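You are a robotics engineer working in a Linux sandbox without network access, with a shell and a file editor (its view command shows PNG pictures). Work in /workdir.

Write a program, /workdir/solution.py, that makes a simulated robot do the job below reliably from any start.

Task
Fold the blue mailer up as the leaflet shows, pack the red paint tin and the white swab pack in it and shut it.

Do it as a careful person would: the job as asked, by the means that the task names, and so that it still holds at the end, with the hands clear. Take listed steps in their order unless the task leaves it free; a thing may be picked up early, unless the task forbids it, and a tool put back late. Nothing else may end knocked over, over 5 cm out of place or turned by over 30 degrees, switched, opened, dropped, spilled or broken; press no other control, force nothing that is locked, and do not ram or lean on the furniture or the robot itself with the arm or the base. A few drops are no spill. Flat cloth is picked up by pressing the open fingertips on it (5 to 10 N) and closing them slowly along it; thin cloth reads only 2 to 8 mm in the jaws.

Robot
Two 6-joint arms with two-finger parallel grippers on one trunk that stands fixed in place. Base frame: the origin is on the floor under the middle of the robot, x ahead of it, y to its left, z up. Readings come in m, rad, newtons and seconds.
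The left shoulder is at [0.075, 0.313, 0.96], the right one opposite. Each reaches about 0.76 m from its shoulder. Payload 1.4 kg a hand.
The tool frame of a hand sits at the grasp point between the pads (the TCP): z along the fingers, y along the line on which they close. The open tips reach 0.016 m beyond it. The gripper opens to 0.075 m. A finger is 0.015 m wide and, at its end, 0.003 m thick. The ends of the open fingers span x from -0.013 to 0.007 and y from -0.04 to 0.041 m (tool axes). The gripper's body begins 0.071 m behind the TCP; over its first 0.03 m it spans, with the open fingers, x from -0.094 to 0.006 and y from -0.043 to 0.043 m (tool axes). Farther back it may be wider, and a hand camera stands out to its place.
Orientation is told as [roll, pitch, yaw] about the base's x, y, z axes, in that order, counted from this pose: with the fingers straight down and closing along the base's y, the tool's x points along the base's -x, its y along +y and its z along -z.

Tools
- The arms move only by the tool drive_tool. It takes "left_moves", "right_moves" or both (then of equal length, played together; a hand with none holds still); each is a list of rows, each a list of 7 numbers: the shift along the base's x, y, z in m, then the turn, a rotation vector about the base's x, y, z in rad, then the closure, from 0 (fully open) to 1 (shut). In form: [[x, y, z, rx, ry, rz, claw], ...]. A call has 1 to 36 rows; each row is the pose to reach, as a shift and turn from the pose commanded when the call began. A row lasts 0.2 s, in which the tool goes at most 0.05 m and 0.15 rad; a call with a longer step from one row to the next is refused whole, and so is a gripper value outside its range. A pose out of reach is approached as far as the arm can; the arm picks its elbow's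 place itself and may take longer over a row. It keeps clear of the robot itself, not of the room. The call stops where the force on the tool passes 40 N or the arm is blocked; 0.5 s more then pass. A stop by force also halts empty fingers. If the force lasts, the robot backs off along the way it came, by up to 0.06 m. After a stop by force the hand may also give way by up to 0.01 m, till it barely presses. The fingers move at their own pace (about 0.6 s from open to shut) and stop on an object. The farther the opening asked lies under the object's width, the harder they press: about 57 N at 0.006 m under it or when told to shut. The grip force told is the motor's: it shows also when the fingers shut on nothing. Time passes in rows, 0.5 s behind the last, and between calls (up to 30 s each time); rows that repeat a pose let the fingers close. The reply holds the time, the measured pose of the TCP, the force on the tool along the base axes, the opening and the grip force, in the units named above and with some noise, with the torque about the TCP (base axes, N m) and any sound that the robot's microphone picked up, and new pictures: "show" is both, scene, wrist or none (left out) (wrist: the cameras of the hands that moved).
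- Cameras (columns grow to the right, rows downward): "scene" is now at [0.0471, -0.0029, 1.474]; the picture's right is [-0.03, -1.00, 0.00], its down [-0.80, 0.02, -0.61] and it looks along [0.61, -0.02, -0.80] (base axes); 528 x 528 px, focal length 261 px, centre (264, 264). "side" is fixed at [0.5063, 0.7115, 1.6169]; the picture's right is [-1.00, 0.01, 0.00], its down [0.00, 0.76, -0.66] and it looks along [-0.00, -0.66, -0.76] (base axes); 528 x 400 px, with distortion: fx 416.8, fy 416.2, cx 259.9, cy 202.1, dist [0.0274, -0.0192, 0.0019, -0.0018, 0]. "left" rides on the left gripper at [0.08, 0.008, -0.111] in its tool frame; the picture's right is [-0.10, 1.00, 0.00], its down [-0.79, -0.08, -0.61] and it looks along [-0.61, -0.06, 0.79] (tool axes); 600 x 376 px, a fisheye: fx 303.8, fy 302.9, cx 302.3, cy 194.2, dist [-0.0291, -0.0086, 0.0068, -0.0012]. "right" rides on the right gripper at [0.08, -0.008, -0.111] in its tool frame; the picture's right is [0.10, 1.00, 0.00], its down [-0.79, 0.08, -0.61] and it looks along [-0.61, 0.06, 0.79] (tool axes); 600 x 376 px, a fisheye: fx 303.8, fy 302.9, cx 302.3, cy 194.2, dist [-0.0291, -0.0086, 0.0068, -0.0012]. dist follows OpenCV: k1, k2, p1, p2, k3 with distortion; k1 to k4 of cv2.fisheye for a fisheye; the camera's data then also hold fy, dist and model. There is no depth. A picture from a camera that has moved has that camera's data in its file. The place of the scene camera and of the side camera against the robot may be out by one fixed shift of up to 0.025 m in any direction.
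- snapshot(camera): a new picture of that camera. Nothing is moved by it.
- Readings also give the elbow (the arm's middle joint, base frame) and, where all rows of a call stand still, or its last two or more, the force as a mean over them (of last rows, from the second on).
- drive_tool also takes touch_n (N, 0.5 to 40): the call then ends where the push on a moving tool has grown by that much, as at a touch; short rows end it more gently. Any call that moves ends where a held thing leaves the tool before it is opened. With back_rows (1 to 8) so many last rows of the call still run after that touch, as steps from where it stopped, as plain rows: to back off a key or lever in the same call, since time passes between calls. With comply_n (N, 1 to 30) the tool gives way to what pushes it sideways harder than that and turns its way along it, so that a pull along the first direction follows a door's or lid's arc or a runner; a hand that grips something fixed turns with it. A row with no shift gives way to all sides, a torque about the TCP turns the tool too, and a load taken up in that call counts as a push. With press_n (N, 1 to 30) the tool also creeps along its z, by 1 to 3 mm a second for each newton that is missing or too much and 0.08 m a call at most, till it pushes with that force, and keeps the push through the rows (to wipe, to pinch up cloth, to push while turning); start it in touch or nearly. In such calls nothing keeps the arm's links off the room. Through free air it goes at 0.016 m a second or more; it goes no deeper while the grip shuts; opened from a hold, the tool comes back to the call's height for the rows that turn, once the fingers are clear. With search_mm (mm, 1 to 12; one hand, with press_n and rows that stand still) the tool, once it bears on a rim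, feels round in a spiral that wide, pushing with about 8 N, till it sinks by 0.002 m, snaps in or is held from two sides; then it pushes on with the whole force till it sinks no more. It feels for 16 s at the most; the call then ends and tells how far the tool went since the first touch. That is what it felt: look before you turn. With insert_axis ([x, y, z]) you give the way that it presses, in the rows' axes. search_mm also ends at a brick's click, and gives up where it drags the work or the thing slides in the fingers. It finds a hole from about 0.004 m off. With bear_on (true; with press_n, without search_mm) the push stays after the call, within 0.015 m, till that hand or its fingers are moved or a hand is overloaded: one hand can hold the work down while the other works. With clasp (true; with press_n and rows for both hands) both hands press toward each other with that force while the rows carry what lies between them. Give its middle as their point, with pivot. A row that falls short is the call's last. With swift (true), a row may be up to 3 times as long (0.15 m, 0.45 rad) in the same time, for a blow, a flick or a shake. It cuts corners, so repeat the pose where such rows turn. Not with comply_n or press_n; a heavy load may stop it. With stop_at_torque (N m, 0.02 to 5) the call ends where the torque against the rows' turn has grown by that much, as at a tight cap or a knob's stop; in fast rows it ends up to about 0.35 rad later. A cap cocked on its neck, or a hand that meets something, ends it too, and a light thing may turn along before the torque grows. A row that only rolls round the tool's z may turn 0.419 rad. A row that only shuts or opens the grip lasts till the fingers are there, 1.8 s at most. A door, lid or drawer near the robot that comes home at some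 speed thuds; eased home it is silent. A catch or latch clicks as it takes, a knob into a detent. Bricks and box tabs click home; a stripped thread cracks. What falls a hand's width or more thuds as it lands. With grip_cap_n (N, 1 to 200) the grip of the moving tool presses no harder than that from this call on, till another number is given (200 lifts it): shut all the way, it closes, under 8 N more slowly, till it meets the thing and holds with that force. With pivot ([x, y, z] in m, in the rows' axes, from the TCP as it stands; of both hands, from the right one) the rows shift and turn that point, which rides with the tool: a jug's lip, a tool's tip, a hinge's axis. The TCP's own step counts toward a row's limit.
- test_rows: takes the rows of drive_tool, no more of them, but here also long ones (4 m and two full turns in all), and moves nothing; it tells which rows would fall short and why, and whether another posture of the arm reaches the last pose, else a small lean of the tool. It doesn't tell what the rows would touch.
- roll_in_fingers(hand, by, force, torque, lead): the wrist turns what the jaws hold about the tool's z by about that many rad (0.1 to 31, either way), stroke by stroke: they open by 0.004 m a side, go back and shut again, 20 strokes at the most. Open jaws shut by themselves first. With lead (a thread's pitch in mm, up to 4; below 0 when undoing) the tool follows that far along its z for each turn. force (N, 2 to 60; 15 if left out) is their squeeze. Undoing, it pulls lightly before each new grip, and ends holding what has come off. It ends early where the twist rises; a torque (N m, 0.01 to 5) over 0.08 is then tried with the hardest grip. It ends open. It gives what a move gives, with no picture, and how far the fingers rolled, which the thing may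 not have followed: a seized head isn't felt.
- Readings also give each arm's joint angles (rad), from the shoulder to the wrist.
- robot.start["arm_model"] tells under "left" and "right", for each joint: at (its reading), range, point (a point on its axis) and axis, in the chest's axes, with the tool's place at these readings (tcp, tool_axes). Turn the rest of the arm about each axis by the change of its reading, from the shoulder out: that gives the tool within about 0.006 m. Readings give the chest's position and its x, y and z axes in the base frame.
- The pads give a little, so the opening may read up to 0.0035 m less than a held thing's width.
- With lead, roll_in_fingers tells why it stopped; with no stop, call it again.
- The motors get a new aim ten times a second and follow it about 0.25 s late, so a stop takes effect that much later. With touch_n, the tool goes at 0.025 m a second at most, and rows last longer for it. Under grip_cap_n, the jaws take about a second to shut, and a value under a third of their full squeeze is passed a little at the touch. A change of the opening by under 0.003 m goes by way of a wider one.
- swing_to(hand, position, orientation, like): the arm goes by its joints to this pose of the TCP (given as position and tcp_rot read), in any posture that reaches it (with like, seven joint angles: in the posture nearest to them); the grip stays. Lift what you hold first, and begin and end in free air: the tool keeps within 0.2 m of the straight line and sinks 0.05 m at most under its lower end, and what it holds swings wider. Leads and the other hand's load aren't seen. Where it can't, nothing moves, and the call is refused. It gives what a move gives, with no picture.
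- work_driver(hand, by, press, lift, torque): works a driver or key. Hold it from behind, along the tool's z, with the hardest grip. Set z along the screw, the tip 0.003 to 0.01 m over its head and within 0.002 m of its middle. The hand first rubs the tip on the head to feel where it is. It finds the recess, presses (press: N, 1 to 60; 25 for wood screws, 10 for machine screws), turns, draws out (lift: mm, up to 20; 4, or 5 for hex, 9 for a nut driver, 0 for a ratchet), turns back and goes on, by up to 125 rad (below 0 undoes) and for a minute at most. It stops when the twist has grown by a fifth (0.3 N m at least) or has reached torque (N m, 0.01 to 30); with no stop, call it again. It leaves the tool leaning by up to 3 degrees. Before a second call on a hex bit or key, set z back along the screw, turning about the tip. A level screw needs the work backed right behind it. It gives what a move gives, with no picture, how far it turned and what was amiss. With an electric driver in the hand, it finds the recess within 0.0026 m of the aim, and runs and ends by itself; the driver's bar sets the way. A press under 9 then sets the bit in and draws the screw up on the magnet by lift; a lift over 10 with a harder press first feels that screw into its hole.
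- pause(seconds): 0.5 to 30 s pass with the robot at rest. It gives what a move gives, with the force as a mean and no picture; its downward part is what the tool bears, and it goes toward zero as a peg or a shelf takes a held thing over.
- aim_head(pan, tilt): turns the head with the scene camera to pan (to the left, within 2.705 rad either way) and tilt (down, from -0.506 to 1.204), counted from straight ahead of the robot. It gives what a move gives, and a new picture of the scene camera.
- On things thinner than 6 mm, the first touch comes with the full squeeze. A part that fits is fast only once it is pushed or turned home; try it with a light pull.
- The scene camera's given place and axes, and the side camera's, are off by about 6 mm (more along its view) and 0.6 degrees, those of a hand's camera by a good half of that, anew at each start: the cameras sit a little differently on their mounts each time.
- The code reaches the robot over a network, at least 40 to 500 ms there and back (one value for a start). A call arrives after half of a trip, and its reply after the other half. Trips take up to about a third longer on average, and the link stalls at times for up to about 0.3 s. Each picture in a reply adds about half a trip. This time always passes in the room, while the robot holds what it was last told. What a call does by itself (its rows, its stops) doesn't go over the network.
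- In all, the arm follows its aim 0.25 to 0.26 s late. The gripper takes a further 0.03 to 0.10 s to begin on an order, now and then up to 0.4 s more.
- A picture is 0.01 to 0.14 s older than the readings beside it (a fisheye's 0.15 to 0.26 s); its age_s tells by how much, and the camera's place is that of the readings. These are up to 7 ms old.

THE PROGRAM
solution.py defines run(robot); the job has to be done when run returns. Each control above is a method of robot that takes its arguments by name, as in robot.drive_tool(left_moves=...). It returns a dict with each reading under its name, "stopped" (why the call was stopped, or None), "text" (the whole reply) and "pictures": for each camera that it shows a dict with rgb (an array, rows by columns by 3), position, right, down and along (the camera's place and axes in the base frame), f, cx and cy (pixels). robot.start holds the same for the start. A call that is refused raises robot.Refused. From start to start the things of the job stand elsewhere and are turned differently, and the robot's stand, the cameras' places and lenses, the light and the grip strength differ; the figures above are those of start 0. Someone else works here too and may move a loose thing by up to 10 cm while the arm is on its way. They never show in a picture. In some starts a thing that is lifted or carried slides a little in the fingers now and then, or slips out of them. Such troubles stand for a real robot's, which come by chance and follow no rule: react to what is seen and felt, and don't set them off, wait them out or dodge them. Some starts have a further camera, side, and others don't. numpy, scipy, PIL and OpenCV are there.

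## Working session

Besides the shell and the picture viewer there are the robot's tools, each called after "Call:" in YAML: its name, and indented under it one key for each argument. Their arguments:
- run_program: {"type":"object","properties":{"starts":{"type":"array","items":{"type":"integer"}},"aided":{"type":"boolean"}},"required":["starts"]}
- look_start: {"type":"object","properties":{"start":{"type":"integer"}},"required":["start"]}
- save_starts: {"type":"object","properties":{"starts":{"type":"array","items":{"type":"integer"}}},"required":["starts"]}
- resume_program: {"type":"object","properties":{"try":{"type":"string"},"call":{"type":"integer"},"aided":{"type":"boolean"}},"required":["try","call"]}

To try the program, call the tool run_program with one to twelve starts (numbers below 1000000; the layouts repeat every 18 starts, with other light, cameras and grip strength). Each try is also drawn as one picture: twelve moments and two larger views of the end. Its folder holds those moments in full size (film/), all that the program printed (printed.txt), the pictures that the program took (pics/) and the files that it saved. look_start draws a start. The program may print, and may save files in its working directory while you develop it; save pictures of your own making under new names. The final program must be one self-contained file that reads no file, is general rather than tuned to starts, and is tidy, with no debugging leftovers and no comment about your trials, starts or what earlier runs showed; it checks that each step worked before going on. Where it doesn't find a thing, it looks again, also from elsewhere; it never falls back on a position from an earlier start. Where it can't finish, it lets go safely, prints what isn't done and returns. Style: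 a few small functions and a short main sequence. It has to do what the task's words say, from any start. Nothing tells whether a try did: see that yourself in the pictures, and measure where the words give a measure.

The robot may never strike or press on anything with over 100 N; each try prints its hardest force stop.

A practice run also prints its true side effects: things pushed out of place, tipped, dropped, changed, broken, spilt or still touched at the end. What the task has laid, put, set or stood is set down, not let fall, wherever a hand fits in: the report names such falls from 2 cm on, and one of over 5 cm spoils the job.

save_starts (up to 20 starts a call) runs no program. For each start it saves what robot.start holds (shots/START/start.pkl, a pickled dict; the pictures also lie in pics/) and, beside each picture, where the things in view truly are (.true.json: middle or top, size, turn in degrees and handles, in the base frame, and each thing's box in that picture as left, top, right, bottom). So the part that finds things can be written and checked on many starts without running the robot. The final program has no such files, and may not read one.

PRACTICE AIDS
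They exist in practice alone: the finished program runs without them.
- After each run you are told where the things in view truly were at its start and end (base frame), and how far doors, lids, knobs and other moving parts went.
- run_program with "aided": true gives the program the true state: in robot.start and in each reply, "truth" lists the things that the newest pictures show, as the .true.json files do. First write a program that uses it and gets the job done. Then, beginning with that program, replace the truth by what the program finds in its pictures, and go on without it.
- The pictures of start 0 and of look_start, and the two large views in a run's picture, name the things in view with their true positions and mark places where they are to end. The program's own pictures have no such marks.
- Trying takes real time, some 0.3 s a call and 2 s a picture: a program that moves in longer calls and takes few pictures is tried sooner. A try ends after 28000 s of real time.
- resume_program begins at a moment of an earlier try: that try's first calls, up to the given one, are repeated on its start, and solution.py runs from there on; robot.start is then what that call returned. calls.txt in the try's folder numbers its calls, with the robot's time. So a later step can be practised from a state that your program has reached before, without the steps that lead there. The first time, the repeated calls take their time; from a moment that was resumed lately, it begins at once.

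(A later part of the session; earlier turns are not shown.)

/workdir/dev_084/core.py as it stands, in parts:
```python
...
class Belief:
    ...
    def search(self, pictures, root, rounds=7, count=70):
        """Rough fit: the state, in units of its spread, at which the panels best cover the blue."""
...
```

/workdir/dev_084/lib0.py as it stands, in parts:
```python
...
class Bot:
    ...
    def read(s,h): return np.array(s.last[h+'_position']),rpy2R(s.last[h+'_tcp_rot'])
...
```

```bash
cd /workdir; for s in 56; do echo "=== $s"; grep -v '^t=' runs/084_start$s/out.txt | cut -c1-170 | head -60; done; for s in 59 40; do echo "=== $s"; grep -v '^t=' runs/084_start$s/out.txt | cut -c1-170 | sed -n '/== fold_tuck_flap/,$p' | head -60; done; echo === 43;  grep -v '^t=' runs/084_start43/out.txt | cut -c1-170 | sed -n '/== roll_side right/,$p' | head -60
```

```text
=== 56
FIND True [421.3  66.1 737.5 -72.6] [0.433, 0.067, 0.741] -72.0
LOOK 5 lr [172,238]0.98 [440.  71. -73.] T 433 67 -72.0 
LOOK 9 lr [142,222]0.99 [443.  66. -73.] T 433 67 -72.0 
LOOK 14 lr [153,121]0.99 [446.  67. -73.] T 433 67 -72.0 
LOOK 17 lr [133,120]0.99 [443.  64. -73.] T 433 67 -72.0 
ITEM tin [-318.9  354.6   92.5] [-320.9  354.1   92.3] [40, 0, 0]
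ITEM swab pack [298.5 220.8 165.1] [293.9 218.7 165.1] [22, 0, 0]
LOOK 65 lrs [156,163,248]0.97 [443.  63. -73.] T 433 67 -72.0 
== raise_back_wall
SPAN -1
LOOK 78 lrs [140,179,197]0.98 [350.   2. -89.] T 341 3 -88.0 
SPAN -6
NOW 13
NOW 50
SNAP 88 318 -43 -96.0 rw=14
LOOK 90 rs [85,256]0.97 [328. -43. -96.] T 318 -43 -96.0 
SPAN 0
LOOK 101 lrs [155,169,265]0.97 [344.  -4. -90.] T 334 -3 -89.0 
   >> stopped in row 13 (left hand): the force on the tool passed its limit at 40 N (the readings are from after the stop); the commanded pose is now the measured one []
MISHAP a hand was stopped
   >>  ['heard: thud']
LOOK 132 lrs [0,3,0]0.03 [0,0,0]0.00 [ 401.  -78. -106.] T 467 143 -111.0 
DISAGREE
SPAN -72
LOOK 144 lrs [0,0,61]0.80 [0,0,30]0.83 [261.   5. -91.] T 467 143 -111.0 
DISAGREE
SPAN -57
LOOK 153 lrs [0,0,0]0.02 [0,0,0]0.83 [147. -84. -89.] T 467 143 -111.0 
DISAGREE
SPAN -60
LOOK 162 lrs [0,0,0]0.83 [0,0,0]0.83 [  -8. -151.  -86.] T 467 143 -111.0 
DISAGREE
   >>  ["left hand out of reach, approached as far as the arm can: row 2 (row 2: the arm would meet the robot's body; short by 0.006 m and 0.0 rad)"]
MISHAP a hand was stopped
   >>  ['left hand out of reach, approached as far as the arm can: row 2 (row 2: joint 4 at its end (1 is at the shoulder); short by 0.014 m and 0.0 rad)']
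   >>  ['right hand out of reach, approached as far as the arm can: row 5 (row 5: joint 4 at its end (1 is at the shoulder); short by 0.014 m and 0.0 rad)']
   >>  ["right hand out of reach, approached as far as the arm can: row 12 (row 12: the arm would meet the robot's body; short by 0.007 m and 0.087 rad)"]
LOOK 182 lrs [0,0,0]0.04 [0,0,0]0.04 [ -69. -267.  -83.] T 467 143 -111.0 
DISAGREE
   >>  ["right hand out of reach, approached as far as the arm can: row 1 (row 1: the arm would meet the robot's body; short by 0.023 m and 0.07 rad)"]
MISHAP a hand was stopped
   >>  ['left hand out of reach, approached as far as the arm can: row 8 (row 8: joint 4 at its end (1 is at the shoulder); short by 0.013 m and 0.0 rad)']
   >>  ["left hand out of reach, approached as far as the arm can: row 10 (row 10: the arm would meet the robot's body; short by 0.016 m and 0.087 rad)", 'the left forear
   >>  ['right hand out of reach, approached as far as the arm can: row 13 (row 13: joint 4 at its end (1 is at the shoulder); short by 0.004 m and 0.0 rad)', 'the left f
   >>  ['right hand out of reach, approached as far as the arm can: row 1 (row 1: joint 4 at its end (1 is at the shoulder); short by 0.014 m and 0.017 rad)', 'the left f
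   >>  ["right hand out of reach, approached as far as the arm can: row 18 (row 18: the arm would meet the robot's body; short by 0.016 m and 0.07 rad)", 'the left forear
LOOK 203 lrs [0,4,0]0.32 [0,0,0]1.00 [  44. -336. -136.] T 467 143 -111.0 
DISAGREE
   >>  ["right hand out of reach, approached as far as the arm can: row 1 (row 1: the arm would meet the robot's body; short by 0.014 m and 0.122 rad)", 'the left forearm
MISHAP a hand was stopped
   >>  ["left hand out of reach, approached as far as the arm can: row 5 (row 5: the arm would meet the robot's body; short by 0.018 m and 0.0 rad)", 'the left forearm le
   >>  ["left hand out of reach, approached as far as the arm can: row 1 (row 1: the arm would meet the robot's body; short by 0.013 m and 0.017 rad)", 'the left forearm 
   >> stopped in row 10 (left hand): the arm was blocked (forearm on the robot's body); the commanded pose is now the measured one ['the left forearm leant on something, 
   >> stopped in row 15 (right hand): the arm was blocked; the commanded pose is now the measured one ['the right forearm leant on something, up to 38 N', 'hardest press 
   >> stopped in row 3 (right hand): the arm was blocked (forearm on something outside); the commanded pose is now the measured one ['the right forearm leant on something
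LOOK 219 lrs [0,0,0]1.00 [  -7. -345. -133.] T 467 143 -111.0 
   >> stopped in row 3 (left hand): the arm was blocked (forearm on the robot's body); the commanded pose is now the measured one ["right hand out of reach, approached as
MISHAP a hand was stopped
   >>  ['the right forearm leant on something, up to 6 N', 'hardest press of base, trunk or arm so far: 134 N']
   >>  ['the left forearm leant on something, up to 20 N', 'hardest press of base, trunk or arm so far: 134 N']
=== 59
== fold_tuck_flap
SNAP 588 378 -63 -93.0 back=84 lid=-18 tuck=102
SNAP 601 373 -60 -92.0 lid=56 tuck=16
LOOK 609 ls [75,311]0.90 [76,309]0.90 [382. -61. -91.] T 379 -63 -92.0 lid=25/28 tuck=46/45
== shut
SNAP 623 375 -63 -92.0 lid=49 tuck=88
SNAP 627 375 -63 -92.0 lid=44 tuck=97
SNAP 629 375 -63 -92.0 lid=49 tuck=116
WEDGE 47 50 0 [ 3.2  1.  -6.1]
SNAP 631 375 -63 -92.0 lid=58
WEDGE 57 58 -2 [ 2.8  2.3 -3.5]
SNAP 633 374 -63 -91.0 lid=51 tuck=131
WEDGE 65 64 -3 [ 4.5 11.3 -0.2]
SNAP 636 370 -64 -91.0 lid=36 tuck=138
WEDGE 71 67 -2 [ 6.  33.4  4.5]
MISHAP the tuck flap does not go in
LOOK 652 lrs [42,23,60]0.59 [60,44,273]0.88 [ 354. -227. -111.] T 351 -230 -111.0 lid=23/26 tuck=49/172
SNAP 673 323 -254 -115.0 lid=15 tuck=104
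SNAP 677 319 -255 -113.0 lid=5 tuck=106
SNAP 681 291 -250 -111.0 lid=-29 tuck=150
WEDGE 47 39 0 [ 11.1  55.8 -14. ]
MISHAP the tuck flap does not go in
LOOK 697 lrs [2,18,19]0.63 [58,27,241]0.91 [ 283. -320. -150.] T 279 -314 -144.0 lid=-38/-35 tuck=87/157 base=0/7
SNAP 748 277 -356 -153.0 base=0 li=94 lt=85 lid=-12 tuck=104
SNAP 758 275 -344 -158.0 back=91 lid=-21 tuck=123
SNAP 766 274 -312 -160.0 lid=-44 tuck=127
WEDGE 47 45 0 [ 30.5  70.  -35.1]
MISHAP the tuck flap does not go in
   >>  ["right hand out of reach, approached as far as the arm can: row 5 (row 5: the arm would meet the robot's body; short by 0.012 m and 0.07 rad)", 'heard: thud, thud
LOOK 782 lrs [0,0,0]0.00 [0,0,0]0.00 [ 211. -346. -180.] T 186 -276 -135.0 
DISAGREE
   >> stopped in row 4 (right hand): the arm was blocked (arm near the robot's body); the commanded pose is now the measured one ["right hand out of reach, approached as 
MISHAP a hand was stopped
   >>  ["right hand out of reach, approached as far as the arm can: row 2 (row 2: the arm would meet the robot's body; short by 0.005 m and 0.017 rad)"]
LOOK 819 lrs [0,0,0]0.45 [0,0,0]0.37 [ 141. -261. -173.] T 186 -276 -135.0 
DISAGREE
TROUBLE the lid is not shut
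   >>  ["right hand out of reach, approached as far as the arm can: row 7 (row 7: the arm would meet the robot's body; short by 0.011 m and 0.035 rad)"]
=== 40
== fold_tuck_flap
SNAP 525 379 -58 -93.0 back=84 lid=-18 tuck=103
SNAP 538 373 -55 -92.0 lid=51 tuck=20
LOOK 546 ls [62,308]0.91 [60,307]0.91 [378. -57. -91.] T 373 -55 -92.0 lid=18/23 tuck=52/52
== shut
SNAP 560 371 -55 -92.0 back=86 lid=41 tuck=86
SNAP 563 371 -55 -92.0 lid=46 tuck=95
SNAP 565 371 -55 -92.0 tuck=114
WEDGE 47 45 0 [-0.1  4.7  0.8]
SNAP 567 369 -56 -91.0 lid=35 tuck=135
WEDGE 52 51 1 [ 5.  20.8 -7.1]
MISHAP the tuck flap does not go in
LOOK 583 lrs [53,122,363]0.91 [51,114,369]0.91 [399. -91. -86.] T 394 -89 -86.0 lid=18/20 tuck=74/74
SNAP 597 392 -89 -86.0 lid=34 tuck=101
SNAP 600 391 -89 -86.0 tuck=116
SNAP 602 389 -89 -86.0 tuck=134
WEDGE 47 45 0 [ 3.2 20.7 -8. ]
MISHAP the tuck flap does not go in
LOOK 619 lrs [16,93,324]0.87 [19,86,346]0.85 [ 466. -123.  -96.] T 462 -122 -98.0 lid=24/25 tuck=80/80
SNAP 636 461 -122 -97.0 lid=35 tuck=104
SNAP 640 459 -122 -96.0 lid=33 tuck=120
SNAP 643 458 -122 -96.0 lid=28 tuck=137
WEDGE 47 47 0 [  1.2  25.1 -14.6]
MISHAP the tuck flap does not go in
LOOK 659 lrs [50,127,383]0.92 [65,127,383]0.92 [ 491. -144.  -93.] T 487 -141 -93.0 tuck=88/82
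SNAP 679 481 -143 -91.0 lid=34 tuck=103
SNAP 683 481 -143 -90.0 tuck=121
SNAP 686 480 -144 -89.0 lid=27 tuck=135
WEDGE 47 49 0 [  5.5  22.9 -16.4]
MISHAP the tuck flap does not go in
LOOK 702 lrs [70,77,358]0.92 [ 511. -165.  -92.] T 506 -162 -92.0 lid=19/19 tuck=94/82
TROUBLE the lid is not shut
=== 43
== roll_side right False
LOOK 422 rs [125,251]0.95 [396. -47. -95.] T 394 -50 -95.0 rfe=72/92
LOOK 427 rs [126,229]0.94 [366. -41. -90.] T 366 -43 -90.0 rfe=71/92
SNAP 434 366 -43 -90.0 lid=-3 rw=-18
LOOK 438 rs [117,216]0.96 [366. -41. -89.] T 366 -43 -90.0 rfe=70/92 rw=1/2
SNAP 446 366 -43 -90.0 rfe=167
LOOK 451 rs [129,232]0.94 [365. -42. -89.] T 366 -43 -90.0 rfe=87/95
SNAP 469 376 -38 -88.0 ri=5 ro=84 rt=6
TOP 29 4
TOP 57 4
TOP 84 4
TOP 98 4
SNAP 477 377 -38 -88.0 rbe=96 rfe=98 ri=19 rt=84
SNAP 486 379 -37 -87.0 rbe=90 rfe=90 ri=68 ro=89 rt=93
SNAP 497 384 -37 -86.0 front=89 ri=100 rt=80
SNAP 500 384 -37 -86.0 ri=90 rt=90
SNAP 514 384 -37 -86.0 
SNAP 516 384 -37 -86.0 
SNAP 531 384 -38 -86.0 
SNAP 534 384 -38 -86.0 
SNAP 548 383 -38 -87.0 
SNAP 551 383 -38 -87.0 
SNAP 566 383 -38 -87.0 
SNAP 568 383 -38 -87.0 
MISHAP the tabs have not clicked
LOOK 593 lrs [93,84,308]0.95 [378. -32. -86.] T 380 -35 -87.0 rfe=78/90 rbe=94/90 ro=95/90 rt=0/90 ri=0/90
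TROUBLE the right side wall has sprung open
```

```bash
cd /workdir; sed -n '/== raise_back_wall/,/LOOK 132/p' runs/084_start56/out.txt | cut -c1-190; echo; sed -n '/SNAP 486/,/TROUBLE/p' runs/084_start43/out.txt | cut -c1-190 | head -40; grep -c click runs/084_start43/out.txt; grep click runs/084_start43/out.txt | cut -c1-200; python3 /tmp/sh.py 084_start59 084_start40 084_start64 084_start70 084_start68 084_start49 084_start44 084_start36 | cut -c1-170
```

```text
== raise_back_wall
t=69.7/134 L -157,-76,-2 e -1,-1,-2 F -1,-1,-1 w45.8 R 155,-75,1 e -1,0,1 F -1,4,-3 w45.8
t=71.1/137 L -144,-81,-1 e 6,-6,-1 F 8,3,-1 w46.2 R 151,-77,1 e 1,-2,1 F -10,2,-3 w46.4
SPAN -1
t=75.5/145 L -132,-139,1 e 0,-6,1 F 4,-4,2 w46.2 R 150,-224,1 e -3,0,1 F -5,-2,2 w46.2
t=77.5/147 L -164,-81,109 e -1,-2,-1 F -1,-1,2 w45.8 R 164,-78,111 e 1,-1,0 F 0,1,2 w45.8
LOOK 78 lrs [140,179,197]0.98 [350.   2. -89.] T 341 3 -88.0 
t=82.7/159 L -150,196,1 e 0,-1,1 F -1,-2,-5 w45.6 R 151,197,1 e 1,0,1 F 0,0,-5 w45.6
t=84.4/161 L -139,193,1 e 5,-5,1 F 13,3,-4 w46.7 R 139,193,1 e -5,-3,1 F -11,-2,-4 w46.7
SPAN -6
t=86.0/164 L -140,192,0 e 4,-6,0 F 14,3,-4 w46.7 R 140,193,13 e -3,-4,2 F -9,-1,1 w46.5
NOW 13
t=88.4/167 L -77,179,1 e 67,-19,1 F 0,-2,-1 w45.8 R 74,181,44 e -66,-16,20 F 1,-3,0 w45.8
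NOW 50
SNAP 88 318 -43 -96.0 rw=14
t=90.5/171 L -106,179,59 e 1,0,-1 F -1,-2,3 w45.8 R 105,182,102 e 1,1,-2 F -1,0,2 w45.8
LOOK 90 rs [85,256]0.97 [328. -43. -96.] T 318 -43 -96.0 
t=94.6/179 L -156,80,0 e 0,0,0 F 1,3,-4 w45.8 R 157,79,0 e 1,-1,0 F 0,1,-4 w45.6
t=95.9/181 L -145,76,0 e 5,-4,0 F 9,2,-3 w46.4 R 150,79,0 e 0,-1,0 F -9,2,-3 w46.4
SPAN 0
t=99.0/186 L -195,74,0 e 8,-7,0 F 6,-2,0 w46.4 R 98,106,-1 e 4,-9,-1 F -11,4,-2 w46.4
t=101.0/189 L -157,71,109 e 0,-2,-1 F -1,-1,2 w45.8 R 171,71,107 e 3,0,-2 F -1,2,2 w45.8
LOOK 101 lrs [155,169,265]0.97 [344.  -4. -90.] T 334 -3 -89.0 
t=108.7/203 L -42,-10,3 e -3,-2,-1 F 0,-1,-27 w0.0
t=112.3/209 R 151,193,5 e 1,3,2 F 0,1,-1 w0.0
t=115.7/216 R 77,195,6 e 5,5,2 F -3,2,0 w0.0
t=118.8/222 R 62,129,99 e 0,0,0 F 1,0,0 w0.0
   >> stopped in row 13 (left hand): the force on the tool passed its limit at 40 N (the readings are from after the stop); the commanded pose is now the measured one []
MISHAP a hand was stopped
t=119.7/223 L -50,-22,-8 e 4,4,3 F -1,1,2 w13.9
   >>  ['heard: thud']
t=122.7/226 L -108,-25,98 e 8,10,9 F -3,-2,-1 w14.1
t=124.9/229 L -196,10,120 e 9,9,10 F -1,-2,0 w0.0
t=125.8/230 R 62,129,99 e 0,0,0 F 0,0,0 w14.1
t=128.6/232 R 185,120,159 e 1,0,-2 F 1,4,-1 w14.1
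t=132.4/235 R 207,2,110 e 2,2,0 F 0,0,1 w0.0
LOOK 132 lrs [0,3,0]0.03 [0,0,0]0.00 [ 401.  -78. -106.] T 467 143 -111.0 

SNAP 486 379 -37 -87.0 rbe=90 rfe=90 ri=68 ro=89 rt=93
t=489.4/1167 L e 0,2,0 R 94,-27,70 e -1,-1,-1 F 2,-2,0 w8.6
t=490.8/1172 L e 0,2,0 R 93,-28,69 e 0,-2,-1 F -1,0,1 w12.5
t=492.4/1177 L e 0,2,0 R 94,-27,70 e -1,-2,-1 F 1,-1,-1 w9.0
t=496.9/1192 L e 1,3,0 R 96,-29,67 e 2,-3,-1 F -1,6,-33 w9.0
SNAP 497 384 -37 -86.0 front=89 ri=100 rt=80
t=499.7/1204 L e 1,3,0 R 94,-29,65 e -1,-3,-2 F 0,5,-27 w14.8
SNAP 500 384 -37 -86.0 ri=90 rt=90
t=503.1/1220 L e 2,3,0 R 88,-27,68 e 0,-1,0 F -1,4,-5 w23.0
t=505.8/1231 L e 1,2,-1 R 94,-27,68 e 0,-1,-3 F 3,-4,0 w8.6
t=507.2/1237 L e 1,2,-1 R 93,-28,68 e 0,-2,-3 F 0,0,2 w12.5
t=508.8/1242 L e 1,2,-1 R 95,-28,68 e 0,-2,-3 F 2,-2,0 w9.4
t=513.5/1258 L e 1,3,0 R 96,-30,66 e 2,-4,-2 F -2,6,-35 w9.4
SNAP 514 384 -37 -86.0 
t=516.5/1270 L e 1,4,0 R 93,-28,67 e -1,-2,-1 F 0,5,-26 w15.2
SNAP 516 384 -37 -86.0 
t=520.4/1286 L e 1,3,0 R 88,-27,68 e 0,-1,0 F -2,1,-1 w22.2
t=523.0/1297 L e 0,2,-1 R 94,-27,68 e 0,-1,-3 F 2,-1,-1 w8.6
t=524.5/1302 L e 1,3,0 R 93,-27,69 e 0,-1,-3 F 1,0,2 w12.5
t=526.1/1308 L e 1,3,0 R 95,-27,69 e 0,-1,-3 F 2,-2,1 w9.4
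t=530.6/1325 L e 1,3,0 R 96,-29,66 e 1,-3,-3 F 0,4,-29 w9.4
SNAP 531 384 -38 -86.0 
t=533.6/1337 L e 1,3,-1 R 96,-29,66 e 1,-3,-3 F 1,5,-31 w14.8
SNAP 534 384 -38 -86.0 
t=538.0/1355 L e 1,3,0 R 89,-26,68 e 0,0,0 F -1,2,-1 w21.8
t=540.6/1367 L e 1,3,0 R 94,-25,68 e 0,1,-3 F 2,-3,0 w8.6
t=542.1/1373 L e 1,3,0 R 93,-26,69 e 0,0,-2 F 1,-1,1 w12.5
t=543.7/1380 L e 1,3,0 R 95,-26,69 e 0,0,-2 F 2,-2,0 w9.4
t=548.4/1401 L e 0,3,-1 R 97,-29,65 e 2,-3,-2 F -1,5,-34 w9.4
SNAP 548 383 -38 -87.0 
t=551.2/1412 L e 1,3,0 R 95,-29,65 e 1,-2,-2 F 1,4,-28 w15.2
SNAP 551 383 -38 -87.0 
t=555.4/1429 L e 2,3,0 R 89,-26,68 e 0,0,0 F -1,2,-1 w21.5
t=558.0/1439 L e 0,3,-1 R 94,-26,68 e 0,0,-3 F 2,-4,1 w8.6
t=559.4/1444 L e 0,3,-1 R 94,-27,68 e 1,-1,-4 F -1,1,2 w12.5
t=561.0/1449 L e 1,3,0 R 95,-27,68 e 0,-1,-3 F 2,-3,0 w9.4
t=565.5/1463 L e 0,3,-1 R 97,-29,65 e 2,-3,-3 F -1,4,-33 w9.4
SNAP 566 383 -38 -87.0 
t=568.3/1475 L e 0,3,-1 R 94,-29,65 e 0,-3,-3 F -1,5,-29 w15.6
SNAP 568 383 -38 -87.0 
2
   >>  ['heard: click, click']
MISHAP the tabs have not clicked
### 084_start59
b84 l49 t88  rear a=41 off=15  front s=43 off=2 gap 75 pitch 6 F [-0.7  3.  -0.8]
b84 l44 t97  rear a=65 off=-4  front s=41 off=3 gap 75 pitch -21 F [1.1 4.5 2.4]
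b84 l49 t116  rear a=77 off=-4  front s=38 off=5 gap 75 pitch -20 F [ 0.5  6.8 -0.8]
b84 l58 t116  rear a=76 off=-2  front s=36 off=5 gap 75 pitch -11 F [0.9 6.8 1.1]
b84 l51 t131  rear a=80 off=-2  front s=57 off=13 gap 75 pitch -0 F [0.9 5.1 3.1]
b84 l36 t138  rear a=87 off=12  front s=83 off=-1 gap 75 pitch 11 F [0.5 1.5 3.7]
### 084_start40
b86 l41 t86  rear a=35 off=32  front s=30 off=0 gap 75 pitch 6 F [-0.9  2.8 -2.8]
b86 l46 t95  rear a=68 off=4  front s=27 off=0 gap 75 pitch -23 F [ 0.5  3.7 -3.3]
b86 l46 t114  rear a=77 off=3  front s=31 off=1 gap 75 pitch -21 F [-0.3  6.  -7.2]
b86 l35 t135  rear a=90 off=7  front s=61 off=4 gap 75 pitch -12 F [-0.8  4.  -4.6]
### 084_start64
b84 l41 t91  rear a=31 off=28  front s=36 off=4 gap 75 pitch 7 F [-1.   2.9 -3.8]
b84 l45 t99  rear a=66 off=1  front s=33 off=4 gap 75 pitch -23 F [ 0.8  3.7 -4.4]
b84 l45 t115  rear a=74 off=1  front s=35 off=5 gap 75 pitch -22 F [ 0.2  6.  -8.4]
b84 l52 t115  rear a=75 off=0  front s=32 off=5 gap 75 pitch -18 F [-0.2  6.3 -9. ]
b84 l58 t115  rear a=73 off=0  front s=31 off=6 gap 75 pitch -12 F [-0.6  7.4 -8.4]
b84 l63 t115  rear a=73 off=-1  front s=32 off=7 gap 75 pitch -7 F [-1.2  8.3 -9.1]
b84 l70 t115  rear a=74 off=1  front s=30 off=5 gap 75 pitch -1 F [-1.1  8.9 -7.6]
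b84 l74 t115  rear a=73 off=0  front s=30 off=7 gap 75 pitch 3 F [-1.5  9.6 -7.7]
b84 l74 t112  rear a=70 off=1  front s=29 off=7 gap 75 pitch 4 F [ 0.3 -0.2 -1.8]
b86 l68 t93  rear a=59 off=3  front s=30 off=7 gap 75 pitch 2 F [ 0.6 -2.3 -1.3]
b86 l96 t83  rear a=64 off=5  front s=-6 off=11 gap 75 pitch 1 F [ 0.4 -1.9 -7.2]
### 084_start70
b91 l40 t89  rear a=41 off=34  front s=25 off=1 gap 75 pitch 6 F [-1.2  3.4 -3.4]
b91 l40 t95  rear a=68 off=4  front s=27 off=1 gap 75 pitch -24 F [-0.3  4.6 -5. ]
b91 l43 t112  rear a=75 off=5  front s=23 off=1 gap 75 pitch -23 F [-1.2  7.3 -9.3]
b91 l49 t112  rear a=76 off=4  front s=23 off=1 gap 75 pitch -18 F [ -1.7   7.5 -10.6]
b91 l54 t112  rear a=76 off=4  front s=24 off=1 gap 75 pitch -13 F [ -2.1   8.4 -10.4]
b91 l60 t112  rear a=77 off=3  front s=24 off=0 gap 75 pitch -7 F [ -2.8   9.5 -11.2]
b91 l66 t112  rear a=78 off=4  front s=24 off=-1 gap 75 pitch -1 F [ -3.6  10.9 -11.6]
b91 l73 t112  rear a=80 off=6  front s=19 off=-3 gap 75 pitch 3 F [ -3.7  11.2 -11.1]
b91 l70 t112  rear a=75 off=4  front s=23 off=1 gap 75 pitch 2 F [-1.2  1.1 -3.9]
b91 l70 t99  rear a=61 off=6  front s=16 off=11 gap 75 pitch 1 F [-0.6 -1.5 -2.7]
b91 l91 t88  rear a=64 off=6  front s=-9 off=10 gap 75 pitch 1 F [ -1.5  -0.8 -10.1]
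### 084_start68
b86 l47 t83  rear a=39 off=29  front s=29 off=2 gap 75 pitch 6 F [-1.5  3.1 -2.3]
b86 l47 t91  rear a=66 off=1  front s=27 off=2 gap 75 pitch -23 F [-0.3  4.3 -3.7]
b86 l50 t110  rear a=75 off=0  front s=26 off=3 gap 75 pitch -22 F [-0.9  7.2 -6.7]
b86 l55 t110  rear a=74 off=2  front s=27 off=2 gap 75 pitch -15 F [-1.4  7.5 -7.1]
b86 l61 t110  rear a=74 off=1  front s=26 off=3 gap 75 pitch -10 F [-2.4  8.4 -8. ]
b86 l67 t110  rear a=75 off=1  front s=27 off=2 gap 75 pitch -4 F [-2.7  9.2 -7.2]
b86 l74 t110  rear a=75 off=1  front s=26 off=3 gap 75 pitch 2 F [-3. 10. -7.]
b86 l74 t110  rear a=71 off=1  front s=25 off=6 gap 75 pitch 2 F [-0.3  0.3 -2.3]
b86 l71 t94  rear a=55 off=1  front s=27 off=14 gap 75 pitch 1 F [ 0.4 -1.7 -0.8]
b86 l95 t84  rear a=57 off=3  front s=-3 off=17 gap 74 pitch 1 F [ 0.1 -1.2 -6.5]
### 084_start49
b86 l46 t86  rear a=38 off=29  front s=30 off=3 gap 75 pitch 6 F [-1.2  2.9 -1.8]
b86 l46 t95  rear a=66 off=-0  front s=30 off=4 gap 75 pitch -23 F [-0.1  4.5 -3.2]
b86 l49 t112  rear a=74 off=-1  front s=28 off=4 gap 75 pitch -22 F [-0.9  7.3 -6.7]
b86 l55 t112  rear a=74 off=3  front s=26 off=3 gap 75 pitch -15 F [-1.3  7.3 -7.4]
b86 l60 t112  rear a=73 off=2  front s=27 off=4 gap 75 pitch -10 F [-2.1  8.1 -8. ]
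b86 l66 t112  rear a=74 off=1  front s=27 off=4 gap 75 pitch -5 F [-2.6  9.1 -7.5]
b86 l73 t112  rear a=73 off=1  front s=26 off=4 gap 75 pitch 2 F [-3.   9.7 -6.8]
b86 l73 t112  rear a=71 off=1  front s=26 off=7 gap 75 pitch 2 F [ 0.5 -0.6 -1. ]
b86 l71 t94  rear a=55 off=1  front s=28 off=13 gap 75 pitch 2 F [ 0.8 -2.4 -0.5]
b86 l95 t84  rear a=57 off=4  front s=-4 off=17 gap 75 pitch 2 F [ 0.3 -1.7 -6.3]
### 084_start44
b86 l45 t83  rear a=38 off=27  front s=33 off=-1 gap 75 pitch 6 F [-1.8  3.3 -3. ]
b86 l45 t93  rear a=69 off=1  front s=31 off=-1 gap 75 pitch -23 F [-0.6  4.  -3.3]
b86 l45 t116  rear a=80 off=1  front s=35 off=1 gap 75 pitch -21 F [-1.3  6.3 -6.4]
b86 l52 t116  rear a=79 off=3  front s=32 off=1 gap 75 pitch -15 F [-2.1  7.1 -7.4]
b86 l56 t118  rear a=78 off=3  front s=34 off=2 gap 75 pitch -9 F [-2.9  8.1 -7.6]
b86 l62 t118  rear a=80 off=2  front s=34 off=2 gap 75 pitch -4 F [-3.5  8.8 -8.1]
b86 l68 t118  rear a=79 off=0  front s=35 off=3 gap 75 pitch 2 F [-3.6  9.8 -7.2]
b86 l68 t113  rear a=75 off=0  front s=35 off=3 gap 75 pitch 2 F [-0.2  0.2 -2.2]
b86 l64 t99  rear a=64 off=0  front s=37 off=5 gap 75 pitch 1 F [ 0.7 -1.9 -0.9]
b86 l96 t83  rear a=66 off=3  front s=-6 off=7 gap 75 pitch 1 F [-0.1 -0.7 -7.3]
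### 084_start36
b86 l46 t85  rear a=40 off=27  front s=32 off=0 gap 75 pitch 6 F [-1.   2.5 -1.2]
b86 l46 t93  rear a=67 off=1  front s=29 off=1 gap 75 pitch -23 F [-0.3  4.3 -3.2]
b86 l46 t115  rear a=77 off=1  front s=33 off=2 gap 75 pitch -22 F [-1.1  6.4 -6.8]
b86 l52 t115  rear a=77 off=3  front s=31 off=2 gap 75 pitch -15 F [-2.1  7.2 -8. ]
b86 l58 t115  rear a=77 off=3  front s=30 off=1 gap 75 pitch -10 F [-2.2  7.6 -7.5]
b86 l64 t115  rear a=77 off=2  front s=30 off=2 gap 75 pitch -4 F [-3.1  8.8 -7.8]
b86 l70 t115  rear a=77 off=0  front s=31 off=3 gap 75 pitch 1 F [-3.5  9.9 -7.3]
b86 l70 t115  rear a=75 off=2  front s=30 off=4 gap 75 pitch 2 F [-0.5  0.5 -3.4]
b86 l67 t94  rear a=62 off=2  front s=32 off=4 gap 75 pitch 1 F [ 0.8 -1.8 -0.8]
b86 l96 t83  rear a=67 off=4  front s=-6 off=7 gap 75 pitch 1 F [ 0.  -1.  -7.2]
```

```bash
cd /workdir; for s in 64 70 68 49 44 36; do echo "=== $s"; grep -v '^t=' runs/084_start$s/out.txt | cut -c1-150 | grep -E 'AGAIN|MISHAP|DISAG|>> stopped|click|out of reach'; done; cat /tmp/sh.py
```

```text
=== 64
   >>  ['heard: click, click']
   >>  ['heard: click, click']
=== 70
   >>  ['heard: click, click']
   >> stopped in row 2 (left hand): the force on the tool passed its limit at 40 N (the readings are from after the stop); the commanded pose is now t
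   >>  ['heard: click, click']
=== 68
AGAIN the lid's wing is not raised
   >>  ['heard: click, click']
   >>  ['heard: click, click']
=== 49
   >>  ['heard: click, click']
   >> stopped in row 1 (right hand): the held thing left the tool; the commanded pose is now the measured one []
   >>  ['heard: click, click']
=== 44
AGAIN the front wall is not raised
   >>  ['heard: click, click']
   >>  ['heard: click, click']
   >> stopped in row 9 (left hand): the held thing left the tool; the commanded pose is now the measured one []
AGAIN the tin is not packed
=== 36
   >>  ['heard: click, click']
   >>  ['heard: click, click']
import sys,pickle,numpy as np,re,glob
G={}; exec(open('/workdir/dev/core.py').read(),G)
np.set_printoptions(precision=1,suppress=True,linewidth=200)
def states(run):
    st={}; f=open(f'{run}/states.pkl','rb')
    try:
        while 1: st.update(pickle.load(f))
    except EOFError: pass
    return st
for r in sys.argv[1:]:
    run=glob.glob(f'/workdir/runs/{r}')[0]; st=states(run); T={}; on=False; t=0; n=0; print('###',r)
    for l in open(run+'/out.txt'):
        if l.startswith('== shut'): on=True
        if l.startswith('t='): t=float(l[2:].split('/')[0])
        if l.startswith('LOOK'):
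            for k,v in re.findall(r'(\w+)=-?\d+/(-?\d+)',l): T[k]=float(v)
            if on: break
        if l.startswith('SNAP'):
            for k,v in re.findall(r'(\w+)=(-?\d+)',l): T[k]=float(v)
            if not on: continue
            d=pickle.loads(st[min(st,key=lambda x:abs(x-t))]); a=G['Arm'].__new__(G['Arm']); a.__dict__.update(d['right']); b=G['Belief'](); b.mean=d['B'][0]; o,f=b.frame()
            if not n: x0=float(l.split()[2])
            n+=1; o=o+f[:,1]*(float(l.split()[2])-x0)
            p,R=a.pose(); fr=G['panel_frames']({k:T[k] for k in('back','lid','tuck')})
            loc=lambda pan,s:((p+R@[0,s*a.width/2,16]-o)@f-fr[pan][1])@fr[pan][0]
            rear,front=loc('lid',-1),loc('tuck',1); z=R[:,2]@f
            qa=a.inverse(*a.aim,a.reading)[0] if 0 else None
            q=a.reading.copy()
            for _ in range(20):
                P,Q,pts,ax=a.forward(q); J=np.vstack([G['cross'](ax,P-pts).T,200*ax.T]); q=q+np.degrees(np.linalg.solve(J,np.r_[a.aim[0]-P,200*np.radians(G['turn_of'](a.aim[1]@Q.T))]))
            tau=(q-a.reading)*a.STIFFNESS; P,Q,pts,ax=a.forward(a.reading); J=G['cross'](ax,P+Q@[0,0,16]-pts)/1000; W=1/(a.STIFFNESS*a.FRICTION)
            F=np.linalg.lstsq(J*W[:,None],tau*W,rcond=None)[0]@f
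            print('b%.0f l%.0f t%.0f  rear a=%.0f off=%.0f  front s=%.0f off=%.0f gap %.0f pitch %.0f F'%(T['back'],T['lid'],T['tuck'],239-rear[1],-rear[2]-1.5,front[1]-239,-front[2]-1.5,a.width,np.degrees(np.arctan2(z[1],-z[2]))),F)
```

```bash
cd /workdir; ls runs/084_start43 | grep -v pkl | head -20; sed -n 1,3p runs/084_start43/calls.txt | cut -c1-200; awk '$2>488 && $2<506' runs/084_start43/calls.txt | cut -c1-220; for s in 63 51; do sed -n '/== raise_back_wall/,/AGAIN/p' runs/084_start$s/out.txt | tail -12 | cut -c1-150; done; sed -n '/== roll_side right/,/== make_room/p' runs/084_start49/out.txt | grep -B6 -A6 click | cut -c1-150
```

```text
calls.txt
film
film.png
out.txt
pics
printed.txt
solution.py
1 0.3 s snapshot
2 4.3 s drive_tool
3 6.4 s drive_tool
199 489.4 s drive_tool
200 490.8 s drive_tool
201 492.4 s drive_tool
202 496.9 s drive_tool
203 497.4 s snapshot
204 499.7 s drive_tool
205 500.2 s snapshot
206 503.1 s drive_tool
207 505.8 s drive_tool
t=133.8/271 R 71,82,116 e 11,14,6 F -17,-6,-8 w0.0
SNAP 134 301 -24 -90.0 back=86 lid=7 rw=34
t=137.9/279 R 63,175,51 e -1,-1,1 F 0,3,-3 w0.0
t=140.9/283 L -40,-6,56 e -2,2,2 F 0,0,2 w0.0
t=147.4/294 L -154,47,2 e -2,-2,-4 F 0,-1,-25 w0.0
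t=153.2/306 R 16,-9,47 e 1,-7,-3 F 0,-3,-1 w0.0
SNAP 153 238 22 -116.0 lbe=-10 lid=4 rw=31
t=158.7/319 R 63,145,83 e -1,-1,-1 F 0,4,-2 w0.0
t=167.1/329 L -199,7,103 e 6,8,-7 F -1,-3,0 w0.0 R 206,0,111 e 1,0,1 F -1,-2,0 w0.0
t=168.7/332 L -207,-1,111 e -2,-1,1 F 0,-2,0 w0.0 R 206,0,110 e 1,0,0 F 0,-2,0 w0.0
LOOK 169 lrs [44,27,133]0.95 [ 228.   23. -114.] T 239 22 -116.0 back=44/38 lbe=0/-2
AGAIN the back wall is not raised
t=106.2/216 R 58,67,110 e -2,-1,0 F 0,-3,3 w0.0
SNAP 106 281 -38 -86.0 back=91 lid=6 rw=26
t=109.5/223 R 65,177,53 e 1,0,2 F 1,3,-2 w0.0
t=112.2/226 L -37,-5,53 e 1,3,-1 F 0,1,2 w0.0
t=118.3/235 L -153,48,3 e -1,-1,-3 F 0,-1,-26 w0.0
t=123.8/245 R 15,-4,66 e 0,-2,16 F -3,-3,-9 w0.0
SNAP 124 230 -14 -104.0 back=100 lbe=-10 lid=1
t=128.6/255 R 64,148,85 e 0,2,2 F 0,-1,1 w0.0
t=136.5/263 L -198,7,101 e 7,7,-9 F -2,-4,0 w0.0 R 205,5,114 e 0,5,4 F -1,-2,0 w0.0
t=137.8/265 L -207,-1,110 e -1,-1,0 F -2,-3,0 w0.0 R 205,4,113 e 0,4,3 F 0,-2,0 w0.0
LOOK 138 lrs [77,60,164]0.98 [ 237.  -19. -104.] T 230 -14 -104.0 lbe=0/-2
AGAIN the back wall is not raised
t=396.6/981 R 94,-29,71 e 0,-3,0 F 1,-1,0 w8.5 L e 0,0,0
t=397.7/985 R 91,-29,71 e -2,-3,0 F 0,1,0 w13.4 L e 0,0,0
t=398.9/989 R 94,-28,71 e -1,-2,0 F 1,-1,0 w8.5 L e 0,0,0
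t=399.8/992 R 92,-25,76 e -3,1,8 F 0,0,1 w9.2 L e 1,1,1
   >> stopped in row 1 (right hand): the held thing left the tool; the commanded pose is now the measured one []
t=403.9/1004 L e 0,1,0 R 95,-31,65 e 1,-5,-3 F -1,3,-29 w9.4
   >>  ['heard: click, click']
SNAP 404 385 -39 -84.0 front=88 ri=90
SNAP 404 385 -39 -84.0 
t=407.4/1018 R 88,-27,69 e -1,-1,1 F 0,1,-3 w21.7 L e 1,2,1
t=411.7/1031 R 205,-1,110 e 0,-1,0 F 0,1,1 w0.0 L e 0,1,0
LOOK 412 rs [95,218]0.95 [382. -46. -84.] T 385 -39 -84.0 front=87/84
== make_room
```

```bash
cd /workdir; python3 - <<'E'
import glob,re
for d in sorted(glob.glob('runs/0[78]*_start*')):
    try: L=open(d+'/out.txt').read().split('\n')
    except: continue
    if '== raise_back_wall' not in L: continue
    i=L.index('== raise_back_wall'); j=next((k for k in range(i+1,len(L)) if L[k].startswith('==')),len(L))
    seg=L[i:j]
    p1=[l for l in seg if re.search(r' L -[34]\d,-?\d+,-?\d+ e',l) and 'F' in l and ' R ' not in l and 'w0.0' in l][:1]
    p2=[k for k,l in enumerate(seg) if re.search(r' L -1[456]\d,\d+,-?\d e',l) and ' R ' not in l][:1]
    sn=[l for l in seg[:p2[0]] if l.startswith('SNAP')][-1:] if p2 else []
    sn2=[l for l in seg[p2[0]:] if l.startswith('SNAP')][:1] if p2 else []
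    f=lambda l: ' '.join(l.split()[1:7])
    print(d[5:], [l.split()[6] for l in p1], [f(seg[k]) for k in p2], [' '.join(l.split()[2:5]) for l in sn], [' '.join(l.split()[2:6]) for l in sn2], 'STOP'*any('passed its limit' in l for l in seg))
E
```

```text
074_start0 [] ['L -153,19,5 e -1,-1,0 F 1,0,-29'] ['358 -34 -91.0'] ['357 -34 -91.0 back=139'] 
074_start1 [] ['L -153,17,3 e -1,-2,-2 F 0,0,-27'] ['367 -28 -86.0'] ['366 -28 -86.0 back=139'] 
074_start11 [] ['L -154,16,2 e -2,-4,-2 F -2,-1,-27'] ['283 -24 -86.0'] ['282 -24 -86.0 back=140'] 
074_start13 [] ['L -153,18,2 e -1,-2,-2 F 0,0,-28'] ['372 -45 -89.0'] ['372 -45 -89.0 back=138'] 
074_start14 [] ['L -154,17,3 e -2,-3,-2 F 0,0,-26'] ['385 -38 -88.0'] ['385 -38 -88.0 back=139'] 
074_start15 [] [] [] [] 
074_start16 [] ['L -154,16,2 e -2,-4,-3 F 1,0,-28'] ['306 -129 -91.0'] ['305 -129 -91.0 back=140'] 
074_start4 [] ['L -155,16,0 e -3,-4,-5 F 1,0,-28'] ['338 -89 -89.0'] ['338 -89 -89.0 back=139'] 
074_start5 [] ['L -154,16,2 e -2,-4,-3 F 0,0,-28'] ['353 -122 -86.0'] ['353 -122 -86.0 back=139'] 
074_start7 [] ['L -154,15,2 e -2,-5,-3 F -1,0,-26'] ['302 -79 -94.0'] ['302 -79 -95.0 back=140'] 
074_start8 [] ['L -154,19,3 e -2,-1,-2 F -1,-1,-27'] ['300 -19 -91.0'] ['300 -19 -91.0 back=140'] 
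074_start9 [] ['L -155,19,2 e -3,-2,-3 F -1,-1,-26'] ['302 -12 -87.0'] ['302 -12 -87.0 back=140'] 
075_start0 [] ['L -154,18,4 e -2,-2,-1 F 1,0,-28'] ['361 -13 -82.0'] ['361 -14 -82.0'] 
075_start1 [] ['L -152,17,3 e 0,-2,-1 F 0,-1,-29'] ['359 -27 -89.0'] ['359 -27 -89.0 back=139'] 
075_start11 [] ['L -154,17,3 e -2,-3,-2 F -1,0,-27'] ['287 -20 -87.0'] ['287 -20 -87.0 back=140'] 
075_start13 [] ['L -155,19,2 e -3,-1,-3 F 0,0,-28'] ['367 -52 -88.0'] ['366 -51 -87.0 back=139'] 
075_start14 [] ['L -152,18,2 e 0,-2,-3 F 0,-2,-27'] ['388 -38 -88.0'] ['387 -38 -88.0 back=139'] 
075_start15 [] ['L -152,20,4 e 0,0,-1 F 0,0,-17'] ['275 -40 -87.0'] ['268 -43 -90.0 back=90'] 
075_start16 [] ['L -156,14,1 e -4,-6,-4 F 2,2,-28'] ['311 -122 -85.0'] ['311 -121 -84.0 back=140'] 
075_start4 [] ['L -154,18,2 e -2,-2,-2 F 0,-1,-28'] ['337 -89 -91.0'] ['336 -89 -91.0 back=140'] 
075_start5 [] ['L -154,15,0 e -2,-5,-5 F 2,1,-28'] ['349 -124 -87.0'] ['349 -124 -87.0 back=139'] 
075_start7 [] ['L -154,16,2 e -2,-4,-3 F 0,-1,-27'] ['312 -87 -86.0'] ['311 -86 -84.0 back=140'] 
075_start8 [] ['L -154,20,3 e -2,-1,-2 F -1,-1,-26'] ['313 3 -86.0'] ['312 3 -86.0 back=139'] 
075_start9 [] ['L -154,20,2 e -2,0,-2 F 1,1,-27'] ['310 -3 -86.0'] ['303 1 -88.0 back=140'] 
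081_start12 ['-2,-3,3'] ['L -153,16,1 e -2,-4,-4 F 1,1,-29'] ['372 -40 -86.0'] ['371 -40 -86.0 back=139'] 
081_start17 ['1,1,3'] ['L -155,17,2 e -3,-3,-3 F -1,0,-27'] ['352 -69 -95.0'] ['352 -69 -95.0'] 
081_start18 ['0,-1,3'] ['L -153,18,3 e -1,-2,-1 F 2,0,-29'] ['355 -35 -89.0'] ['354 -35 -89.0 back=140'] 
081_start2 ['0,0,2'] ['L -153,19,4 e -1,-1,-1 F 1,-1,-29'] ['335 -12 -94.0'] ['335 -12 -94.0'] 
081_start23 ['-3,-2,1'] ['L -154,17,2 e -2,-3,-3 F 1,1,-28'] ['350 -119 -87.0'] ['349 -118 -87.0 back=139'] 
081_start27 ['1,0,3'] ['L -153,29,1 e -1,-1,-4 F 0,0,-26'] ['306 -19 -95.0'] ['306 -19 -95.0'] 
081_start28 ['-1,-1,3'] ['L -154,20,3 e -2,0,-2 F -1,0,-28'] ['330 -2 -89.0'] ['329 -2 -89.0 back=139'] 
081_start29 ['0,0,2'] ['L -153,24,2 e -1,-3,-3 F -1,0,-26'] ['295 -17 -86.0'] ['294 -17 -86.0 back=139'] 
081_start3 ['-2,-2,2'] ['L -153,18,2 e -1,-2,-3 F 0,-1,-26'] ['357 -2 -87.0'] ['356 -1 -88.0 back=139'] 
081_start32 ['1,0,1'] ['L -152,18,2 e 0,-2,-3 F 1,1,-27'] ['397 -46 -88.0'] ['396 -46 -88.0 back=139'] 
081_start33 ['0,-1,4'] ['L -153,42,2 e -1,-5,-3 F 1,-1,-25'] ['272 -38 -85.0'] ['270 -37 -86.0 back=139'] 
081_start6 ['1,0,1'] ['L -155,19,4 e -3,0,-1 F 0,-2,-28'] ['366 -1 -85.0'] ['366 0 -85.0 back=140'] 
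082_start12 ['-1,0,-28'] ['L -153,18,3 e -1,-2,-2 F 0,0,-29'] ['367 -41 -87.0'] ['366 -41 -88.0 back=139'] 
082_start17 ['1,2,-28'] ['L -152,18,3 e 0,-2,-2 F 0,2,-28'] ['352 -49 -87.0'] ['351 -49 -87.0 back=139'] 
082_start18 ['0,1,-26'] ['L -153,19,4 e -1,-1,-1 F 1,0,-29'] ['353 -34 -91.0'] ['353 -34 -91.0 back=139'] 
082_start19 ['0,2,-28'] ['L -153,17,3 e -1,-3,-1 F 0,-1,-28'] ['360 -31 -88.0'] ['359 -31 -88.0 back=139'] 
082_start22 ['-1,0,-27'] ['L -153,18,1 e -1,-2,-4 F 2,0,-29'] ['341 -91 -89.0'] ['340 -90 -89.0 back=140'] 
082_start25 ['1,2,-27'] ['L -153,20,3 e -1,0,-2 F 1,1,-28'] ['327 -44 -91.0'] ['327 -44 -91.0 back=139'] 
082_start26 ['0,0,-28'] ['L -154,27,3 e -2,-1,-2 F 0,-2,-26'] ['305 1 -87.0'] ['304 2 -87.0 back=140'] 
082_start29 ['0,2,-28'] ['L -154,26,2 e -2,-4,-3 F 0,-1,-27'] ['293 -20 -86.0'] ['292 -20 -87.0 back=140'] 
082_start33 ['-1,1,-28'] ['L -154,42,2 e -2,-4,-3 F -1,0,-24'] ['273 -36 -85.0'] ['271 -36 -86.0 back=139'] 
082_start34 ['0,2,-27'] ['L -154,15,1 e -2,-5,-3 F 0,0,-28'] ['309 -99 -86.0'] ['308 -99 -86.0 back=139'] 
082_start6 ['0,1,-27'] ['L -155,18,4 e -3,-2,-1 F 0,0,-28'] ['354 3 -86.0'] ['354 3 -86.0 back=139'] 
083_start18 ['2,1,-27'] ['L -154,18,3 e -2,-2,-2 F 0,-1,-25'] ['364 -4 -88.0'] ['364 -4 -88.0 back=139'] 
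083_start20 ['0,0,-26'] ['L -154,18,4 e -2,-2,-1 F 0,0,-30'] ['347 -6 -86.0'] ['346 -6 -87.0 back=139'] 
083_start21 ['0,1,-27'] ['L -153,17,3 e -1,-4,-2 F 1,1,-29'] ['362 -1 -89.0'] ['361 -1 -89.0 back=139'] 
083_start26 ['0,0,-28'] ['L -154,23,3 e -2,-2,-2 F 1,-1,-26'] ['308 4 -87.0'] ['307 4 -87.0 back=140'] 
083_start31 ['-1,2,-26'] ['L -153,18,2 e -1,-2,-3 F 1,0,-29'] ['365 -51 -87.0'] ['364 -50 -88.0 back=138'] 
083_start34 ['0,1,-27'] ['L -155,15,2 e -3,-5,-3 F 2,1,-28'] ['305 -120 -84.0'] [] 
083_start35 ['-2,0,-27'] ['L -154,16,4 e -2,-4,-1 F 1,0,-27'] ['352 -55 -84.0'] ['351 -55 -84.0 back=139'] 
083_start41 ['1,1,-27'] ['L -155,15,0 e -3,-5,-5 F 2,2,-28'] ['358 -124 -86.0'] ['357 -124 -86.0 back=140'] 
083_start45 ['0,1,-27'] ['L -155,34,2 e -3,-2,-3 F -1,0,-27'] ['300 10 -91.0'] ['300 11 -91.0 back=141'] 
083_start46 ['0,1,-26'] ['L -154,20,3 e -2,0,-2 F 0,0,-28'] ['324 -27 -90.0'] ['323 -27 -90.0 back=139'] 
083_start50 ['1,1,-27'] ['L -152,17,2 e 0,-3,-3 F 0,-2,-27'] ['383 -38 -90.0'] ['383 -38 -90.0 back=139'] 
083_start6 ['-1,0,-27'] ['L -155,21,4 e -2,1,0 F 1,0,-27'] ['338 -33 -90.0'] ['337 -32 -90.0 back=139'] 
084_start36 ['0,2,-27'] ['L -153,18,3 e -1,-2,-1 F -1,-1,-27'] ['373 -1 -87.0'] ['372 0 -87.0 back=139'] 
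084_start40 ['-2,0,-27'] ['L -153,21,2 e -1,-1,-3 F -1,0,-28'] ['338 -99 -90.0'] ['338 -98 -90.0 back=139'] 
084_start43 ['0,1,-26'] ['L -152,31,2 e 0,-2,-3 F -1,0,-27'] ['325 -41 -88.0'] ['324 -41 -88.0 back=139'] 
084_start44 ['0,2,-27'] ['L -154,44,3 e -2,0,-3 F -1,0,-26'] ['309 -21 -83.0'] ['263 -4 -100.0 back=115'] 
084_start49 ['0,1,-27'] ['L -154,19,3 e -2,-1,-2 F -1,1,-28'] ['361 -51 -87.0'] ['360 -51 -87.0 back=139'] 
084_start51 ['-2,0,-27'] ['L -153,48,3 e -1,-1,-3 F 0,-1,-26'] ['281 -38 -86.0'] ['230 -14 -104.0 back=100'] 
084_start56 ['0,-1,-27'] [] [] [] STOP
084_start59 ['2,2,-27'] ['L -153,17,1 e -1,-3,-4 F 1,0,-28'] ['352 -122 -86.0'] ['352 -122 -86.0 back=139'] 
084_start63 ['0,2,-27'] ['L -154,47,2 e -2,-2,-4 F 0,-1,-25'] ['301 -24 -90.0'] ['238 22 -116.0 lbe=-10'] 
084_start64 ['0,2,-27'] ['L -153,25,3 e -1,-1,-2 F 0,-1,-27'] ['331 -9 -87.0'] ['330 -9 -88.0 back=139'] 
084_start68 ['-2,0,-27'] ['L -153,16,1 e -1,-4,-4 F -1,0,-27'] ['397 -42 -87.0'] ['397 -42 -87.0 back=139'] 
084_start70 ['2,2,-28'] ['L -153,31,4 e -1,-3,-1 F 1,1,-29'] ['314 -113 -86.0'] ['314 -112 -86.0 back=140'] 
```

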